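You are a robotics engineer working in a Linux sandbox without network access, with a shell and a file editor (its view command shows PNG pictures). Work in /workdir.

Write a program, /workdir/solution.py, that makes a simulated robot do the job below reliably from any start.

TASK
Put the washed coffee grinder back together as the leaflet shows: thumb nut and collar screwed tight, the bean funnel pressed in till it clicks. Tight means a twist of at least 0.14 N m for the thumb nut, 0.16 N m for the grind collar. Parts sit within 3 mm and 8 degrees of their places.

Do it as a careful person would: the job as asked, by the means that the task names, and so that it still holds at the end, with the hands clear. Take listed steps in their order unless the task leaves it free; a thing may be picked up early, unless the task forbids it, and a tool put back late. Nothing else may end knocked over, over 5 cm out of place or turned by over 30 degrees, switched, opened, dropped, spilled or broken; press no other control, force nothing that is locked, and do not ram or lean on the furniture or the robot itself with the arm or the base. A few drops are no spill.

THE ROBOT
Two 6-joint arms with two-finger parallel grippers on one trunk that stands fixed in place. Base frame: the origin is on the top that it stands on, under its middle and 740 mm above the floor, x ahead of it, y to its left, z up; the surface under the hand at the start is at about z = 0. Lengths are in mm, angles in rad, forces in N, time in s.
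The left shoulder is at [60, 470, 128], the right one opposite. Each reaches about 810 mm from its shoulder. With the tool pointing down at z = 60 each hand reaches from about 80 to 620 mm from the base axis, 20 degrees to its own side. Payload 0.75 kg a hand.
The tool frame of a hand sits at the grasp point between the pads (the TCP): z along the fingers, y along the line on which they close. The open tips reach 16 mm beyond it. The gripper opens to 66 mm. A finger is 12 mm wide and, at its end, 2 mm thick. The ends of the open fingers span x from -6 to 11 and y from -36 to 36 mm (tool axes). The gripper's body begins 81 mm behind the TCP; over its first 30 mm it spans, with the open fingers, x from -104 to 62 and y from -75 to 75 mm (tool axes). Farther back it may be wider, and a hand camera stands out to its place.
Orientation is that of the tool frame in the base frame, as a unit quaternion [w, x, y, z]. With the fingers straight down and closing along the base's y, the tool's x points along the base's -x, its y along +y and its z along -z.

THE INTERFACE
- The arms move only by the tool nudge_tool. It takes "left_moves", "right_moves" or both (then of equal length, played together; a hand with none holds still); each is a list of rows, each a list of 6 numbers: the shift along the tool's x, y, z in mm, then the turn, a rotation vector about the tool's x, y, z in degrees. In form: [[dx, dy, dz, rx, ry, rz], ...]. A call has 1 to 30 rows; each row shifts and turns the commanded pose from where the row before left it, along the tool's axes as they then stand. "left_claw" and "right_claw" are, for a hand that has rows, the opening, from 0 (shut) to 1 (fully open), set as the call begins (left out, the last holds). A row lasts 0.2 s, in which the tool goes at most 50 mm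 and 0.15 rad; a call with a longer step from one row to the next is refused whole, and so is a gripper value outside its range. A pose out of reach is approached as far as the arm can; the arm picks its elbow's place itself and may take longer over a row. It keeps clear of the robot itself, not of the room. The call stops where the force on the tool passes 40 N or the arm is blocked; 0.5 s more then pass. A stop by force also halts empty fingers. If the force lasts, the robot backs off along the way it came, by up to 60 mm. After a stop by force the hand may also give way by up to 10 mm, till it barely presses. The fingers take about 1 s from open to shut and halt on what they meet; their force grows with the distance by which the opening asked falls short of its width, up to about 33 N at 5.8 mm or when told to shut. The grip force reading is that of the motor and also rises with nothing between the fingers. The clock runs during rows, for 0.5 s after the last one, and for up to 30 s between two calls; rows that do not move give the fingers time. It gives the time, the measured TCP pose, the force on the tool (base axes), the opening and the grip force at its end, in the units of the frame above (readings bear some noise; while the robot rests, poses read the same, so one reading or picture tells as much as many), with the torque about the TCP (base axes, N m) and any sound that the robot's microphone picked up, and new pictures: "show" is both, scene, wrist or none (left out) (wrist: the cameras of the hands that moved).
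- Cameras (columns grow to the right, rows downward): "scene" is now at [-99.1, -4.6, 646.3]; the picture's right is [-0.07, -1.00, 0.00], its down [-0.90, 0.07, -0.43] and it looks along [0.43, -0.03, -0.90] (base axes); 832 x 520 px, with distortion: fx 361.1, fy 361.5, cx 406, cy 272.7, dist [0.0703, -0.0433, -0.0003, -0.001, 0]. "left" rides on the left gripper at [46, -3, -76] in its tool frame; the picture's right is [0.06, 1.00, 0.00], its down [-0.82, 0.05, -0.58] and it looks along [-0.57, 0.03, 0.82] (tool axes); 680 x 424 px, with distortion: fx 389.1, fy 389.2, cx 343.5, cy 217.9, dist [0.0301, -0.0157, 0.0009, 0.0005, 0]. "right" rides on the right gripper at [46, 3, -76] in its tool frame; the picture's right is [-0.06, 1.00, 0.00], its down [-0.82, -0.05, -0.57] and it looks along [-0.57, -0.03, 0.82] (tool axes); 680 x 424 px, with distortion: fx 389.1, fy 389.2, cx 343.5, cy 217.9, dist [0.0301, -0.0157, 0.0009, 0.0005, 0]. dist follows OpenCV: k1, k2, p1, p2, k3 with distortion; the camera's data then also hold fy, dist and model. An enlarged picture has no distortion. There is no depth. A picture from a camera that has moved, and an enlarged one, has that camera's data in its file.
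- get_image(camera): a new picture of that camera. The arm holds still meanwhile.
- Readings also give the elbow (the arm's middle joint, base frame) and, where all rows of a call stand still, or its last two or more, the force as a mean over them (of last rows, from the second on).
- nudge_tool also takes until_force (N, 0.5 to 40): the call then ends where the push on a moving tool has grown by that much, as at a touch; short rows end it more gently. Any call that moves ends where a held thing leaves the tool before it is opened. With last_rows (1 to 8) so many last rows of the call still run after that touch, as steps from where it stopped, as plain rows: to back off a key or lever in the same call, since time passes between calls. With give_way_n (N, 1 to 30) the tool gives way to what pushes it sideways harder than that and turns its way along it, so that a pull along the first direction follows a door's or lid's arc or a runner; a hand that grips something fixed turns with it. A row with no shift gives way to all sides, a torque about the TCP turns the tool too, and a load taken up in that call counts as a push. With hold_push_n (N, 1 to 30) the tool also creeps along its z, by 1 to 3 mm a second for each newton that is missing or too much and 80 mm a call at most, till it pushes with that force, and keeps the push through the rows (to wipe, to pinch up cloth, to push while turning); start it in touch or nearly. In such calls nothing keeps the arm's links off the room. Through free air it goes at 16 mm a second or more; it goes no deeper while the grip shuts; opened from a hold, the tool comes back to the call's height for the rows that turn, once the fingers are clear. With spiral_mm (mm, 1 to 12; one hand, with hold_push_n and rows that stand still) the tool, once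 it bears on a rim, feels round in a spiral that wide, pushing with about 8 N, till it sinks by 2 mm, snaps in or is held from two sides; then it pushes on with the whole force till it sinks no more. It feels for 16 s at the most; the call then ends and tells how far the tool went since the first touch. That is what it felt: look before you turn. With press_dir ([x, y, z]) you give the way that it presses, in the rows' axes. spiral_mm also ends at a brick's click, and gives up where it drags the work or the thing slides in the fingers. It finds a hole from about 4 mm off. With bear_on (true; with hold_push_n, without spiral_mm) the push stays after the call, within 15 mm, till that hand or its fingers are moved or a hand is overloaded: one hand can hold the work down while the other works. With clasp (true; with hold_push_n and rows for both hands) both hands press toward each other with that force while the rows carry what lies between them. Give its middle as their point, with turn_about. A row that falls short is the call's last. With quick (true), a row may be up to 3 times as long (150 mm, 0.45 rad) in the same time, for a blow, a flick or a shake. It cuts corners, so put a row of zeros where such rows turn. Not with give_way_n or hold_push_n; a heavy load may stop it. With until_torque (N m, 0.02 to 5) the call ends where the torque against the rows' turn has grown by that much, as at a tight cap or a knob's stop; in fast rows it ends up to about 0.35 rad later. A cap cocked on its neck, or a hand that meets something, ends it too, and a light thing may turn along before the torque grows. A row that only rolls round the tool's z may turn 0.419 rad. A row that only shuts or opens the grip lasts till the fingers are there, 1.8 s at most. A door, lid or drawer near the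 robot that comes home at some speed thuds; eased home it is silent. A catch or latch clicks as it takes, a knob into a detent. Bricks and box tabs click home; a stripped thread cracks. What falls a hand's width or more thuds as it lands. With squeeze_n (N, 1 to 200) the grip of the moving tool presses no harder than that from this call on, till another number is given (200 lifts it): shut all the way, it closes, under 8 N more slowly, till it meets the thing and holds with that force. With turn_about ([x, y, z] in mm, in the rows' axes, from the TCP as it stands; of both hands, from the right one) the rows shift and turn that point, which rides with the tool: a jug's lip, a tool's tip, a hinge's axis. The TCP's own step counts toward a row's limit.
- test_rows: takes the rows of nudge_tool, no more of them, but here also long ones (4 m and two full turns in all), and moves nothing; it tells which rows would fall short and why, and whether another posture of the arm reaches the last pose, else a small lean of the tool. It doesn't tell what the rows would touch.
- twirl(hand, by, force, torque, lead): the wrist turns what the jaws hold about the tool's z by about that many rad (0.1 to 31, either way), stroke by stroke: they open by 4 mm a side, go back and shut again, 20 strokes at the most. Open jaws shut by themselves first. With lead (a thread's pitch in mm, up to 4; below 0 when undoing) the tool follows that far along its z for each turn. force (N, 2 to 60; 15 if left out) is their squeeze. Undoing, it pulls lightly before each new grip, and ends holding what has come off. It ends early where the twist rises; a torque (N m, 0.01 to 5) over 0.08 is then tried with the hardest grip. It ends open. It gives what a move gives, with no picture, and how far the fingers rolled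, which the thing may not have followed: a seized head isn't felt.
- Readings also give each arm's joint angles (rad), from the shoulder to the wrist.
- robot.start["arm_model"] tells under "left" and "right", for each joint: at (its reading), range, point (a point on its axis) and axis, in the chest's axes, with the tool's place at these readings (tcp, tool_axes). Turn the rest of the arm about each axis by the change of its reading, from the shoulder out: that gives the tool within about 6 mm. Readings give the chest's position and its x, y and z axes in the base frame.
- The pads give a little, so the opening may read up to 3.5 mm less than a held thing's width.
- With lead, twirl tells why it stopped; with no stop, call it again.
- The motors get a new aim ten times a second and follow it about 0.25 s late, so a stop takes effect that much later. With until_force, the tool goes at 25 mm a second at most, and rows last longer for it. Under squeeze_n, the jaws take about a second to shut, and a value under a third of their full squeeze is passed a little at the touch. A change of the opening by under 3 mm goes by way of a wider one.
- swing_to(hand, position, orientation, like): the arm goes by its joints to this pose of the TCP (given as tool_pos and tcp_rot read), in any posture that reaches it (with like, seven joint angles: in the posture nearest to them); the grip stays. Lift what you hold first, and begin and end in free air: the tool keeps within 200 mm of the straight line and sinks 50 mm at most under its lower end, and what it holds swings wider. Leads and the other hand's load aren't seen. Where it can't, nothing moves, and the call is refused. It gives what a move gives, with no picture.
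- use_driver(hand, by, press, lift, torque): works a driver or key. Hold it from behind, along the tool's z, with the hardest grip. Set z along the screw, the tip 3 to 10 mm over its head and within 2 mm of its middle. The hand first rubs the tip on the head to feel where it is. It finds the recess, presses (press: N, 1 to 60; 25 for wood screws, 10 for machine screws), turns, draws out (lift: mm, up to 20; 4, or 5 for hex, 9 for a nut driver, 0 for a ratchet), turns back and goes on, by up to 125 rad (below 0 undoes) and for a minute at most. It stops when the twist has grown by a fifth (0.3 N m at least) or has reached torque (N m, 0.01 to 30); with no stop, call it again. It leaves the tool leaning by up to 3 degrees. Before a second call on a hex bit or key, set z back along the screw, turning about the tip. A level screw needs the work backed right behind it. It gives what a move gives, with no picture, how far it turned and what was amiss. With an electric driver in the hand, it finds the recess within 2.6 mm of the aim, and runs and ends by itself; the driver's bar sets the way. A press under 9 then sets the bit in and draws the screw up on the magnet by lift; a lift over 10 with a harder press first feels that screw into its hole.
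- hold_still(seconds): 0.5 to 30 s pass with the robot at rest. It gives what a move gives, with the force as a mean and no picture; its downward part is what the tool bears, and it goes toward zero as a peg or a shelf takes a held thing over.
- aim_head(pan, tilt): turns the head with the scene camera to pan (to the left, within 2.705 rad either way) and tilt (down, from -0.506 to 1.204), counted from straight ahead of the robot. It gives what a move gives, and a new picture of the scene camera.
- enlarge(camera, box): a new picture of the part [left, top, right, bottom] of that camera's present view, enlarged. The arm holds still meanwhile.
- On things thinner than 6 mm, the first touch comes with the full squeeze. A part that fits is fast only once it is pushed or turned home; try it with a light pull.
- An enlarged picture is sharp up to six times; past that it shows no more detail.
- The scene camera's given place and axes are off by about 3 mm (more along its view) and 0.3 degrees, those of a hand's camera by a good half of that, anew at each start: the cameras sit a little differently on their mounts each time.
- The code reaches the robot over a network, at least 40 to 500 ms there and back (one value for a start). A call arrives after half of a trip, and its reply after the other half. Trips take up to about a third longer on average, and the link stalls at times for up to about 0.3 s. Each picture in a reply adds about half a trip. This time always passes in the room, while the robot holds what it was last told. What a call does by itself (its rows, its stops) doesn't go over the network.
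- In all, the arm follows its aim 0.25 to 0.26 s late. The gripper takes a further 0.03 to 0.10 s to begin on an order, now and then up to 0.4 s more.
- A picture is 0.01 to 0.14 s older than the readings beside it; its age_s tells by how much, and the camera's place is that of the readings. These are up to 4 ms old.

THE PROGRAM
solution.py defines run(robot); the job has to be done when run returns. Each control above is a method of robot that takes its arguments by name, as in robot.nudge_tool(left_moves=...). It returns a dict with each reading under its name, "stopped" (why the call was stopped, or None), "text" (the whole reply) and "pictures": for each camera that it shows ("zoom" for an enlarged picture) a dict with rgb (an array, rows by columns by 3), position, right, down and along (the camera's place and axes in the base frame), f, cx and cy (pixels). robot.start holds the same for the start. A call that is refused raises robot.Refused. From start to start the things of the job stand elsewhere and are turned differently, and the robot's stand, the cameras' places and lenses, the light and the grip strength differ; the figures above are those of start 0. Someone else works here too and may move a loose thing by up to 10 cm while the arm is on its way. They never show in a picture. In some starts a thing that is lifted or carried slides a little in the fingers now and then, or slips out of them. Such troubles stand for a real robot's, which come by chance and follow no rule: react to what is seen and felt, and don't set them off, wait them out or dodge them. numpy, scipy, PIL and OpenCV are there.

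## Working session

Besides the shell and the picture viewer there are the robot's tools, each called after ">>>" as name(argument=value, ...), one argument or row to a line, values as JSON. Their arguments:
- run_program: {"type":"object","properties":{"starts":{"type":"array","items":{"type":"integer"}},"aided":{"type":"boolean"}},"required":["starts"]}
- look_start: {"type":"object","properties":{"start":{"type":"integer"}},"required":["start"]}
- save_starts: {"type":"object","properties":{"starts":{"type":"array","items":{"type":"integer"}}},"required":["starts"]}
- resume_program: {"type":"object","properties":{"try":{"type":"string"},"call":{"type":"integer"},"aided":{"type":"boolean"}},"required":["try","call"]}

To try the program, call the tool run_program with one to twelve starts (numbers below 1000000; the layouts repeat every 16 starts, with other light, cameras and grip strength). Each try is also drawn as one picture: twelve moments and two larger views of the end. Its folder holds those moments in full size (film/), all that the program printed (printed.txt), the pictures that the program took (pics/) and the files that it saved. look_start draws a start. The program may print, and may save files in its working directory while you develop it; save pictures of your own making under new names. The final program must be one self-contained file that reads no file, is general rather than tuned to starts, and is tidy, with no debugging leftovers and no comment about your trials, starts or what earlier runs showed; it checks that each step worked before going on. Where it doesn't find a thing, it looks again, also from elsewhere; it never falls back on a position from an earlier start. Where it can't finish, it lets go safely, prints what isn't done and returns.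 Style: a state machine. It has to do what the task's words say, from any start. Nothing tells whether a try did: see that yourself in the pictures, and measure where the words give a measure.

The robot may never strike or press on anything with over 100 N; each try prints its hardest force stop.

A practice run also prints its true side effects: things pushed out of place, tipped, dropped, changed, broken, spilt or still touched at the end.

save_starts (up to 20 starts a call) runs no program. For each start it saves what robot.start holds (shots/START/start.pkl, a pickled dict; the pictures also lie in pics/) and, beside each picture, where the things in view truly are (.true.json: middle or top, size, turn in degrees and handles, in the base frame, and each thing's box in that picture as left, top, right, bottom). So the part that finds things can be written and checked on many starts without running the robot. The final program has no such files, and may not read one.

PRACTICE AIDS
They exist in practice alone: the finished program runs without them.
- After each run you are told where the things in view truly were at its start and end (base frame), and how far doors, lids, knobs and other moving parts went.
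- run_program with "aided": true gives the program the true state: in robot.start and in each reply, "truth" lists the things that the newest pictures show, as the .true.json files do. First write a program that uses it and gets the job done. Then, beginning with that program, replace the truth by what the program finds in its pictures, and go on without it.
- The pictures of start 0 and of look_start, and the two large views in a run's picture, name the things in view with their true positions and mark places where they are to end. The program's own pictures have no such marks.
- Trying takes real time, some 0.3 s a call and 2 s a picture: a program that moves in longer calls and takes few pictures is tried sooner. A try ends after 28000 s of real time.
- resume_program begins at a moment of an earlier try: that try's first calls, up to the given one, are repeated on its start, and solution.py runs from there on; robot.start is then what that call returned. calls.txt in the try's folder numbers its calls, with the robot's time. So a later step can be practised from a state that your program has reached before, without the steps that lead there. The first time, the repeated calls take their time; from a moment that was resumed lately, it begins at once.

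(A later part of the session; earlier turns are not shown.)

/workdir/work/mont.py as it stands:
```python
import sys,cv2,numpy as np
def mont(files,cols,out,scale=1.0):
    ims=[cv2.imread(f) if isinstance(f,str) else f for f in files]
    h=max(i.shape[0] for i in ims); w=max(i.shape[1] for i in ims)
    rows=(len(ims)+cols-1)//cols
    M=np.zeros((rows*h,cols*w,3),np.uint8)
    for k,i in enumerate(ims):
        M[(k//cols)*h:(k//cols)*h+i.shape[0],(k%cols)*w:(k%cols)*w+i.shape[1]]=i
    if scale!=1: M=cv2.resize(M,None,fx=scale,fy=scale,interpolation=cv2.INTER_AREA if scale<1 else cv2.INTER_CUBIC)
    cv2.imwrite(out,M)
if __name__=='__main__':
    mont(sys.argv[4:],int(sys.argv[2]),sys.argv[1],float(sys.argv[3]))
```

View /workdir/work/m1.png

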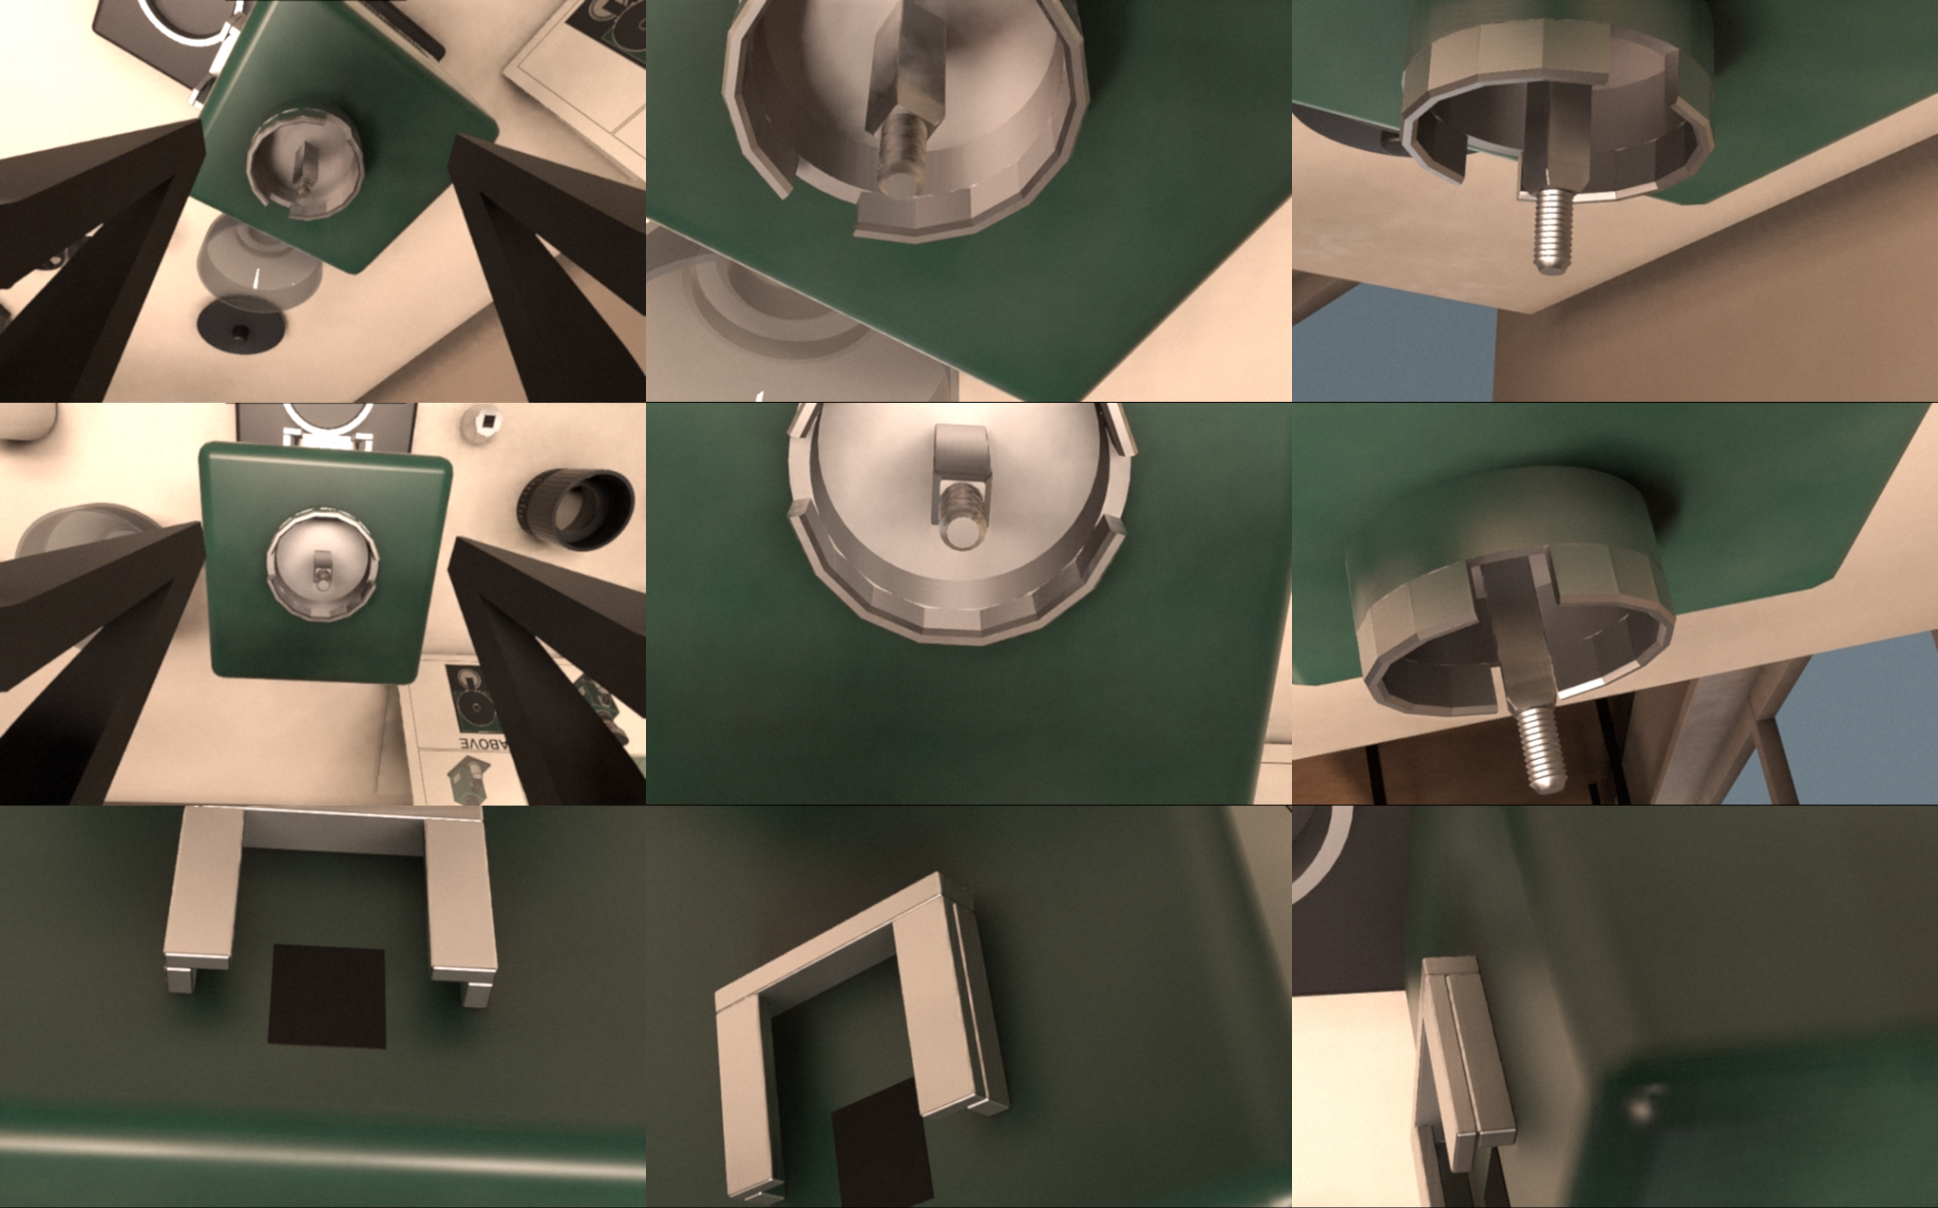

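```bash
cd /workdir; cat > work/base.py <<'E'
import numpy as np, cv2, pickle
from scipy.spatial.transform import Rotation as Rot
np.set_printoptions(precision=2,suppress=True,linewidth=200)
def q2R(q): return Rot.from_quat([q[1],q[2],q[3],q[0]]).as_matrix()
def Rz(a): c,s=np.cos(a),np.sin(a); return np.array([[c,-s,0],[s,c,0],[0,0,1.]])
def Ry(a): c,s=np.cos(a),np.sin(a); return np.array([[c,0,s],[0,1.,0],[-s,0,c]])
def Rx(a): c,s=np.cos(a),np.sin(a); return np.array([[1.,0,0],[0,c,-s],[0,s,c]])
def TT(R,p):
    T=np.eye(4);T[:3,:3]=R;T[:3,3]=p;return T
def down(yaw,lean=0.):
    return Rz(yaw)@Ry(-lean)@np.diag([-1.,1,-1])
SH={'left':np.array([60,470,128.]),'right':np.array([60,-470,128.])}
SG={'left':-1.,'right':1.}
LO=np.array([-3.054,-1.815,0.035,-3.054,-1.833,-3.054]);HI=np.array([3.054,1.222,3.107,3.054,2.199,3.054])
LINK2TOOL=np.array([[0,0,1.],[0,1,0],[-1,0,0]])
UP=np.hypot(59.55,300);BEND=np.arctan2(59.55,300)
def fk(h,q):
    s=SG[h];A=Rz(s*q[0]);e=np.pi/2-q[1]-q[2]
    el=SH[h]+A@np.array([UP*np.sin(q[1]+BEND),0,UP*np.cos(q[1]+BEND)])
    F=A@Ry(-e);w=el+300*F[:,0]
    R=F@Rx(s*q[3])@Ry(q[4])@Rx(s*q[5])@LINK2TOOL
    return TT(R,w+199.7*R[:,2])
def ik(h,T):
    s=SG[h];w=T[:3,3]-199.7*T[:3,2]-SH[h]
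    a=np.arctan2(w[1],w[0]);d=np.linalg.norm(w)
    c=(d*d-UP*UP-9e4)/(600*UP)
    if abs(c)>1: return None
    b=np.arccos(c);up=np.arctan2(w[2],np.hypot(w[0],w[1]))+np.arctan2(300*np.sin(b),UP+300*c)
    M=(Rz(a)@Ry(b-up)).T@T[:3,:3]@LINK2TOOL.T
    q5=np.arccos(np.clip(M[0,0],-1,1));q4=np.arctan2(M[1,0],-M[2,0]);q6=np.arctan2(M[0,1],M[0,2])
    return np.array([s*a,np.pi/2-up-BEND,b+BEND,s*q4,q5,s*q6])
def ok(h,T,m=0.05):
    q=ik(h,T)
    return q is not None and (q>LO+m).all() and (q<HI-m).all() and q[2]>0.4 and q[4]>0.25
def joints(r,h): return np.delete(np.array(r[h+'_joint angles']),2)
def row(T0,T1):
    D=np.linalg.inv(T0)@T1
    return [float(v) for v in np.r_[D[:3,3],np.degrees(Rot.from_matrix(D[:3,:3]).as_rotvec())]]
def line(T0,T1,step=40,ang=0.13):
    rv=Rot.from_matrix(T0[:3,:3].T@T1[:3,:3]).as_rotvec();d=T1[:3,3]-T0[:3,3]
    n=int(max(1,np.ceil(np.linalg.norm(d)/step),np.ceil(np.linalg.norm(rv)/ang)))
    return [TT(T0[:3,:3]@Rot.from_rotvec(rv*i/n).as_matrix(),T0[:3,3]+d*i/n) for i in range(1,n+1)]
def arc(h,T0,T1):
    q0,q1=ik(h,T0),ik(h,T1)
    for n in range(1,200):
        P=[fk(h,q0+(q1-q0)*i/n) for i in range(n+1)]
        rr=np.array([row(a,b) for a,b in zip(P,P[1:])])
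        if np.linalg.norm(rr[:,:3],axis=1).max()<42 and np.linalg.norm(rr[:,3:],axis=1).max()<8: return P[1:]
def tcp(r,h): return TT(q2R(r[h+'_tcp_rot']),r[h+'_tool_pos'])
def proj(pic,P):
    d=np.array(P,float)-pic['position']
    return np.array([pic['cx']+pic['f']*(d@pic['right'])/(d@pic['along']),pic['cy']+pic['f']*(d@pic['down'])/(d@pic['along'])])
def az(h,p): return np.arctan2(p[1]-SH[h][1],p[0]-SH[h][0])
class X:
    def __init__(s,robot):
        s.robot=robot;s.r=robot.start;s.cmd={h:tcp(s.r,h) for h in SH};s.log=[];s.tag=''
        s.truth={t['name']:t for t in s.r.get('truth',[])}
    def call(s,name,**k):
        r=getattr(s.robot,name)(**k)
        for t in r.get('truth',[]): s.truth[t['name']]=t
        if 'left_tool_pos' in r: s.r=r
        pics={c:{a:(b if a!='rgb' else cv2.imencode('.jpg',b,[1,97])[1]) for a,b in p.items()} for c,p in r.get('pictures',{}).items()}
        s.log.append(dict(name=name,k=k,r={a:b for a,b in r.items() if a not in('pictures','text')},state={a:b for a,b in s.r.items() if a not in('pictures','text','arm_model')},cmd={h:s.cmd[h].copy() for h in SH},pics=pics,tag=s.tag))
        return r
    def play(s,h,P,tail=0,**k):
        P=[s.cmd[h]]+P+[P[-1]]*tail
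        rr=[row(a,b) for a,b in zip(P,P[1:])]
        s.cmd[h]=P[-1].copy()
        while rr:
            kk=dict(k)
            if len(rr)>30: kk.pop('show',None)
            r=s.call('nudge_tool',**{h+'_moves':rr[:30]},**kk);rr=rr[30:]
            short=[v for a,v in r.items() if 'out of reach' in a]
            if r['stopped'] or short:
                print('STOP',r['stopped'],short);s.cmd[h]=tcp(r,h);break
        return r
    def go(s,h,T,step=40,**k): return s.play(h,line(s.cmd[h],T,step),**k)
    def jgo(s,h,T,**k): return s.play(h,arc(h,s.cmd[h],T),**k)
    def err(s,h):
        M=tcp(s.r,h);C=s.cmd[h]
        return M[:3,3]-C[:3,3],np.degrees(Rot.from_matrix(M[:3,:3]@C[:3,:3].T).as_rotvec())
    def zoom(s,cam,c,w):
        W,H=(832,520) if cam=='scene' else (680,424)
        h=w*H/W
        c=[np.clip(c[0],w,W-w),np.clip(c[1],h,H-h)]
        return s.call('enlarge',camera=cam,box=[int(c[0]-w),int(c[1]-h),int(c[0]+w),int(c[1]+h)])
    def save(s): pickle.dump(s.log,open('log.pkl','wb'))
E
python3 - <<'E'
import sys; sys.path.insert(0,'work')
from base import *
L=pickle.load(open('runs/003_start5/log.pkl','rb'))
for i in (2,8,10,23):
    r=L[i][2]
    for h in SH:
        print(row(fk(h,joints(r,h)),tcp(r,h))[:3] and np.array(row(fk(h,joints(r,h)),tcp(r,h))), ik(h,tcp(r,h))-joints(r,h))
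E
cat > work/e2.py <<'E'
def run(robot):
    x=X(robot)
    r=x.call('get_image',camera='scene')
    b=np.array(x.truth['grinder body']['centre'])
    for h in SH: x.jgo(h,TT(down(-0.2*SG[h]),[260,-520*SG[h],300]))
    x.tag='scene'
    r=x.call('aim_head',pan=0.,tilt=0.95)
    pic=r['pictures']['scene']
    x.zoom('scene',proj(pic,b+[0,0,0]),140)
    x.zoom('scene',proj(pic,b+[40,0,80]),69)
    x.zoom('scene',proj(pic,b+[-20,0,10]),69)
    x.zoom('scene',proj(pic,b+[-60,0,-90]),69)
    for n,t in list(x.truth.items()):
        if n not in('leaflet','grinder body'):
            x.tag=n;x.zoom('scene',proj(pic,t['centre']),69)
    def view(h,P,yaw,lean,dist,w=(150,),lift=None):
        R=down(yaw,lean)
        al=R@np.array([-0.57,0.0,0.82])
        cam=np.array(P,float)-al*dist
        p=cam-R@np.array([46,0,-76.])
        T=TT(R,p)
        if not ok(h,T): print('no',x.tag,yaw,lean);return
        if lift:
            U=T.copy();U[2,3]=lift
            if not ok(h,U): print('no lift',x.tag);return
            x.jgo(h,U)
        r=x.jgo(h,T,show='wrist',tail=3)
        print(x.tag,len(x.log),p,'err',*x.err(h))
        for ww in w: x.zoom(h,(343,195),ww)
        if lift: x.jgo(h,U)
    s=b+[40,0,0];s[2]=178
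    x.tag='body'
    for h in SH:
        a=az(h,s)
        x.jgo(h,TT(down(a,0.3),[s[0]-50,s[1]-50*SG[h],320]))
        view(h,s,a,0,170,(130,))
        view(h,s,a,0.35,200,(130,))
        view(h,s,a,0.7,230,(130,))
        view(h,s,a*0.3,0.1,200,(130,))
        view(h,s,a*1.5,0.3,220,(130,))
        f=b+[-20,0,10]
        view(h,f,a*0.2,0.0,260,(130,))
        view(h,f,a,0.1,280,(130,))
        view(h,f,a*1.4,0.4,300,(130,))
        x.jgo(h,TT(down(a,0.3),[s[0]-100,s[1]-200*SG[h],300]))
        for n,t in list(x.truth.items()):
            c=np.array(t['centre'])
            if n in('leaflet','grinder body') or (c[1]-b[1])*SG[h]>0: continue
            x.tag=n
            a=az(h,c)
            big=t['size'][0]>100
            view(h,c,a,0.,220,(110+60*big,),260)
            view(h,c,a,0.55,300,(80+60*big,),260)
        x.tag='body'
        x.jgo(h,TT(down(-0.2*SG[h]),[260,-520*SG[h],300]))
    x.save()
E
cat work/base.py work/e2.py > solution.py
```

```text
[ 0.33 -0.72  0.27  0.04  0.08  0.04] [ 0. -0.  0.  0.  0.  0.]
[ 0.03  0.15 -0.1  -0.09 -0.05  0.04] [-0. -0. -0.  0. -0.  0.]
[-0.02 -0.11  0.34 -0.06  0.01 -0.09] [ 0.  0. -0. -0.  0.  0.]
[-0.42  0.25 -0.03  0.01 -0.03  0.04] [ 0.  0. -0. -0. -0.  0.]
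[-0.49 -0.18 -0.33  0.05 -0.04 -0.08] [ 0. -0. -0.  0.  0.  0.]
[-0.1   0.25  0.17 -0.01  0.08  0.04] [0. 0. 0. 0. 0. 0.]
[-0.44 -0.08 -0.   -0.04 -0.08 -0.07] [ 0.    0.   -0.   -0.    0.    0.01]
[-0.03 -0.04 -0.12 -0.01 -0.09  0.04] [-0. -0. -0.  0. -0.  0.]
```

>>> run_program(
  starts=[11,9],
  aided=true,
)

```text
start 11: the program ran to its end; ended at 175 s after 127 calls; force stops 0; side effects: none; picture: runs/004_start11/film.png
truly, at the start (base frame, mm): dosing cup middle [182.0, -301.0, 31.0], turned -69.0 degrees; grounds chute middle [347.0, 143.0, 22.0], turned -102.0 degrees; sweeper wheel middle [393.0, 76.0, 5.0], turned 109.0 degrees; cone burr middle [140.0, 340.0, 11.0], turned -36.0 degrees; ring burr middle [371.0, 350.0, 12.0], turned 76.0 degrees; silicone seal middle [288.0, 210.0, 5.0], turned 5.0 degrees; finger guard middle [220.0, -398.0, 28.0], turned 42.0 degrees; funnel lid middle [399.0, -406.0, 16.0], turned 117.0 degrees; thumb nut middle [20.0, 141.0, 7.0], turned 2.0 degrees; grind collar middle [189.0, 193.0, 27.0], turned 99.0 degrees; bean funnel middle [465.0, -225.0, 40.0], turned -85.0 degrees; grinder body middle [275.0, -60.0, 99.0], turned -90.0 degrees; leaflet middle [549.0, 240.0, 133.0], turned -90.0 degrees
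truly, at the end (base frame, mm): dosing cup middle [182.0, -301.0, 31.0], turned -69.0 degrees; grounds chute middle [347.0, 143.0, 22.0], turned -102.0 degrees; sweeper wheel middle [393.0, 76.0, 5.0], turned 109.0 degrees; cone burr middle [140.0, 340.0, 11.0], turned -36.0 degrees; ring burr middle [371.0, 350.0, 12.0], turned 76.0 degrees; silicone seal middle [288.0, 210.0, 5.0], turned 5.0 degrees; finger guard middle [220.0, -398.0, 28.0], turned 42.0 degrees; funnel lid middle [399.0, -406.0, 16.0], turned 117.0 degrees; thumb nut middle [20.0, 141.0, 7.0], turned 2.0 degrees; grind collar middle [189.0, 193.0, 27.0], turned 99.0 degrees; bean funnel middle [465.0, -225.0, 40.0], turned -85.0 degrees; leaflet middle [549.0, 240.0, 133.0], turned -90.0 degrees
5.67 250.49] err [ 1.65 -2.97 -9.69] [ 1.4  -0.31 -0.55]
body 29 [255.09 121.33 216.9 ] err [ 2.81 -0.33 -5.9 ] [ 1.41 -0.29  0.25]
grounds chute 33 [294.62 202.68 126.4 ] err [1.08 0.32 3.  ] [ 0.33 -0.65  0.06]
grounds chute 37 [218.09 289.88 101.59] err [ 3.81 -0.98  1.01] [ 0.24 -0.81  0.18]
sweeper wheel 41 [341.75 136.64 109.4 ] err [ 1.35 -0.44  1.5 ] [ 0.53 -0.75 -0.26]
sweeper wheel 45 [266.85 225.25  84.59] err [2.55 0.95 0.31] [ 0.3  -0.62 -0.06]
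cone burr 49 [ 98.39 407.62 115.4 ] err [3.81 1.38 1.4 ] [ 0.42 -0.89 -0.02]
no cone burr -1.0191413442663497 0.55
ring burr 53 [296.92 378.58 116.4 ] err [0.98 0.82 3.  ] [ 0.21 -0.74  0.01]
ring burr 57 [188.68 420.35  91.59] err [2.02 1.65 0.81] [ 0.27 -0.68 -0.23]
silicone seal 61 [235.65 269.7  109.4 ] err [ 1.75 -1.    2.9 ] [ 0.08 -0.66  0.08]
silicone seal 65 [159.15 356.93  84.59] err [3.05 0.37 0.21] [ 0.33 -0.61  0.18]
thumb nut 69 [ 29.58 219.82 111.4 ] err [ 4.22 -1.02 -2.1 ] [ 0.26 -0.99 -0.2 ]
thumb nut 73 [ 43.59 334.99  86.59] err [ 6.71  0.11 -1.59] [ 0.46 -1.11 -0.18]
grind collar 77 [155.48 264.98 131.4 ] err [2.82 2.42 0.3 ] [ 0.37 -0.91  0.03]
STOP None ["row 4 (row 4: the arm would meet the robot's body; short by 6.0 mm and 0.0 rad)"]
grind collar 81 [106.5  370.15 106.59] err [0. 0. 0.] [0. 0. 0.]
body 86 [ 288.12 -103.22  241.4 ] err [-1.42 -1.78 -0.7 ] [-0.04 -0.16  0.03]
body 88 [ 265.33 -139.87  237.35] err [ 0.07  1.67 -2.55] [-0.61  0.23 -0.02]
body 90 [ 242.31 -176.87  209.3 ] err [ 0.89  0.97 -1.2 ] [-0.46  0.12  0.08]
body 92 [242.07 -82.91 258.77] err [-1.37 -1.59 -0.87] [-0.08  0.03  0.18]
body 94 [ 309.75 -166.58  254.27] err [ 1.75  2.48 -3.27] [-0.59  0.44  0.01]
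body 96 [154.9  -80.59 246.2 ] err [-1.7  -1.61 -1.2 ] [-0.08 -0.35  0.42]
body 98 [ 187.2  -169.    250.49] err [ 0.5   2.1  -1.59] [-0.37 -0.11 -0.03]
body 100 [ 227.79 -239.28  216.9 ] err [-0.09  1.68  0.2 ] [-0.01 -0.04 -0.15]
dosing cup 104 [ 135.53 -365.38  135.4 ] err [-0.33 -0.02  0.5 ] [ 0.21 -0.15 -0.17]
no dosing cup 0.9455273626110775 0.55
finger guard 108 [ 147.59 -430.58  132.4 ] err [-1.09  1.88  2.4 ] [ 0.54 -0.35  0.15]
no finger guard 0.4228539261329407 0.55
funnel lid 112 [ 320.98 -420.73  120.4 ] err [1.62 1.33 2.  ] [ 0.74 -0.51 -0.02]
funnel lid 116 [ 206.97 -442.25   95.59] err [-0.17  0.05  1.61] [ 0.73 -0.12 -0.12]
bean funnel 120 [ 397.06 -266.1   144.4 ] err [ 0.84 -0.5   7.  ] [ 0.6  -0.43 -0.32]
bean funnel 124 [ 297.79 -326.15  119.59] err [0.21 1.25 4.31] [ 0.58 -0.64 -0.07]

start 9: the program crashed; ended at 126 s after 82 calls; force stops 0; side effects: none; picture: runs/004_start9/film.png
truly, at the start (base frame, mm): dosing cup middle [195.0, -129.0, 31.0], turned -169.0 degrees; grounds chute middle [181.0, 281.0, 22.0], turned 157.0 degrees; sweeper wheel middle [346.0, 352.0, 5.0], turned 40.0 degrees; cone burr middle [195.0, 390.0, 11.0], turned 105.0 degrees; ring burr middle [260.0, 436.0, 12.0], turned -147.0 degrees; silicone seal middle [272.0, 235.0, 5.0], turned -31.0 degrees; finger guard middle [326.0, -193.0, 28.0], turned -169.0 degrees; funnel lid middle [467.0, -346.0, 16.0], turned -175.0 degrees; thumb nut middle [369.0, 240.0, 7.0], turned 154.0 degrees; grind collar middle [434.0, 360.0, 27.0], turned 44.0 degrees; bean funnel middle [489.0, -75.0, 40.0], turned -13.0 degrees; grinder body middle [325.0, 90.0, 99.0], turned -90.0 degrees; leaflet middle [599.0, 390.0, 133.0], turned -90.0 degrees
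truly, at the end (base frame, mm): dosing cup middle [195.0, -129.0, 31.0], turned -169.0 degrees; grounds chute middle [181.0, 281.0, 22.0], turned 157.0 degrees; sweeper wheel middle [346.0, 352.0, 5.0], turned 40.0 degrees; cone burr middle [195.0, 390.0, 11.0], turned 105.0 degrees; ring burr middle [260.0, 436.0, 12.0], turned -147.0 degrees; silicone seal middle [272.0, 235.0, 5.0], turned -31.0 degrees; finger guard middle [326.0, -193.0, 28.0], turned -169.0 degrees; funnel lid middle [467.0, -346.0, 16.0], turned -175.0 degrees; thumb nut middle [369.0, 240.0, 7.0], turned 154.0 degrees; grind collar middle [434.0, 360.0, 27.0], turned 44.0 degrees; bean funnel middle [489.0, -75.0, 40.0], turned -13.0 degrees; leaflet middle [599.0, 390.0, 133.0], turned -90.0 degrees
body 21 [333.14 129.7  241.4 ] err [-0.84  2.   -0.7 ] [ 0.1  -0.05 -0.09]
body 23 [306.13 163.35 237.35] err [ 0.07 -0.65 -4.55] [ 0.76  0.41 -0.04]
body 25 [278.85 197.33 209.3 ] err [-0.35 -0.73 -1.8 ] [0.41 0.22 0.  ]
body 27 [291.29 110.27 258.77] err [-1.49  1.13  0.43] [ 0.22  0.15 -0.15]
body 29 [340.77 193.92 254.27] err [ 1.73 -2.12 -3.77] [0.7  0.37 0.21]
body 31 [204.43 108.19 246.2 ] err [-0.13  1.81 -1.2 ] [ 0.19 -0.48 -0.31]
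body 33 [224.65 190.11 250.49] err [-0.75 -2.81 -2.29] [0.48 0.04 0.03]
body 35 [248.21 262.21 216.9 ] err [-0.71  0.49 -0.8 ] [0.2  0.02 0.1 ]
grounds chute 39 [138.19 347.87 126.4 ] err [-0.79 -0.57  1.9 ] [-0.38 -0.45 -0.01]
no grounds chute -1.0013330080868954 0.55
sweeper wheel 43 [272.6  382.28 109.4 ] err [-0.4  -0.98  1.3 ] [-0.38 -0.16 -0.06]
STOP None ["row 5 (row 5: the arm would meet the robot's body; short by 24.0 mm and 0.0 rad)"]
sweeper wheel 47 [165.35 426.53  84.59] err [0. 0. 0.] [0. 0. 0.]
cone burr 51 [126.69 430.48 115.4 ] err [ 0.61 -1.38 -1.5 ] [-0.17 -0.19  0.16]
no cone burr -0.5349550737860964 0.55
ring burr 55 [181.72 449.31 116.4 ] err [ 0.28 -0.31  0.2 ] [-0.12 -0.1  -0.11]
no ring burr -0.1683901571475299 0.55
silicone seal 59 [218.81 293.96 109.4 ] err [1.39 1.04 3.3 ] [-0.03 -0.36  0.15]
STOP None ["row 5 (row 5: the arm would meet the robot's body; short by 19.0 mm and 0.0 rad)"]
silicone seal 63 [141.1  380.1   84.59] err [0. 0. 0.] [0. 0. 0.]
thumb nut 67 [305.31 287.41 111.4 ] err [1.19 0.29 2.1 ] [-0.25 -0.04  0.05]
thumb nut 71 [212.24 356.68  86.59] err [ 1.06 -0.78  3.61] [-0.5  -0.03 -0.32]
grind collar 75 [357.83 382.4  131.4 ] err [ 0.17 -0.3   0.8 ] [-0.42  0.29 -0.16]
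grind collar 79 [246.52 415.14 106.59] err [0.78 0.56 0.31] [-0.19  0.09 -0.28]
Traceback (most recent call last):
  File "solution.py", line 122, in run
    x.jgo(h,TT(down(a,0.3),[s[0]-50,s[1]-50*SG[h],320]))
    ~~~~~^^^^^^^^^^^^^^^^^^^^^^^^^^^^^^^^^^^^^^^^^^^^^^^
  File "solution.py", line 78, in jgo
    def jgo(s,h,T,**k): return s.play(h,arc(h,s.cmd[h],T),**k)
                                        ~~~^^^^^^^^^^^^^^
  File "solution.py", line 46, in arc
    P=[fk(h,q0+(q1-q0)*i/n) for i in range(n+1)]
                ~~^~~
TypeError: unsupported operand type(s) for -: 'NoneType' and 'float'
```

```bash
cd /workdir; cat > work/dat.py <<'E'
import pickle,cv2,numpy as np,sys
sys.path.insert(0,'/workdir/work')
from mont import mont
def load(run):
    import glob
    d=glob.glob(f'/workdir/runs/{run}*')[0]
    L=pickle.load(open(d+'/log.pkl','rb'))
    for i,e in enumerate(L):
        e['i']=i
        for c,p in e['pics'].items(): p['rgb']=cv2.imdecode(p['rgb'],1)
    return L
def bgr(p): return np.ascontiguousarray(p['rgb'][:,:,::-1])
E
python3 - <<'E'
import sys; sys.path.insert(0,'work')
from dat import *
L=load('004_start11')
ims=[]
for e in L:
    if 'zoom' in e['pics'] and e['k']['camera']!='scene' and e['tag']!='body':
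        im=bgr(e['pics']['zoom']);cv2.putText(im,str(e['i']),(5,25),0,.8,(0,0,255),2);ims.append(im)
print(len(ims))
mont(ims,4,'work/m1.png',0.72)
E
```

```text
19
```

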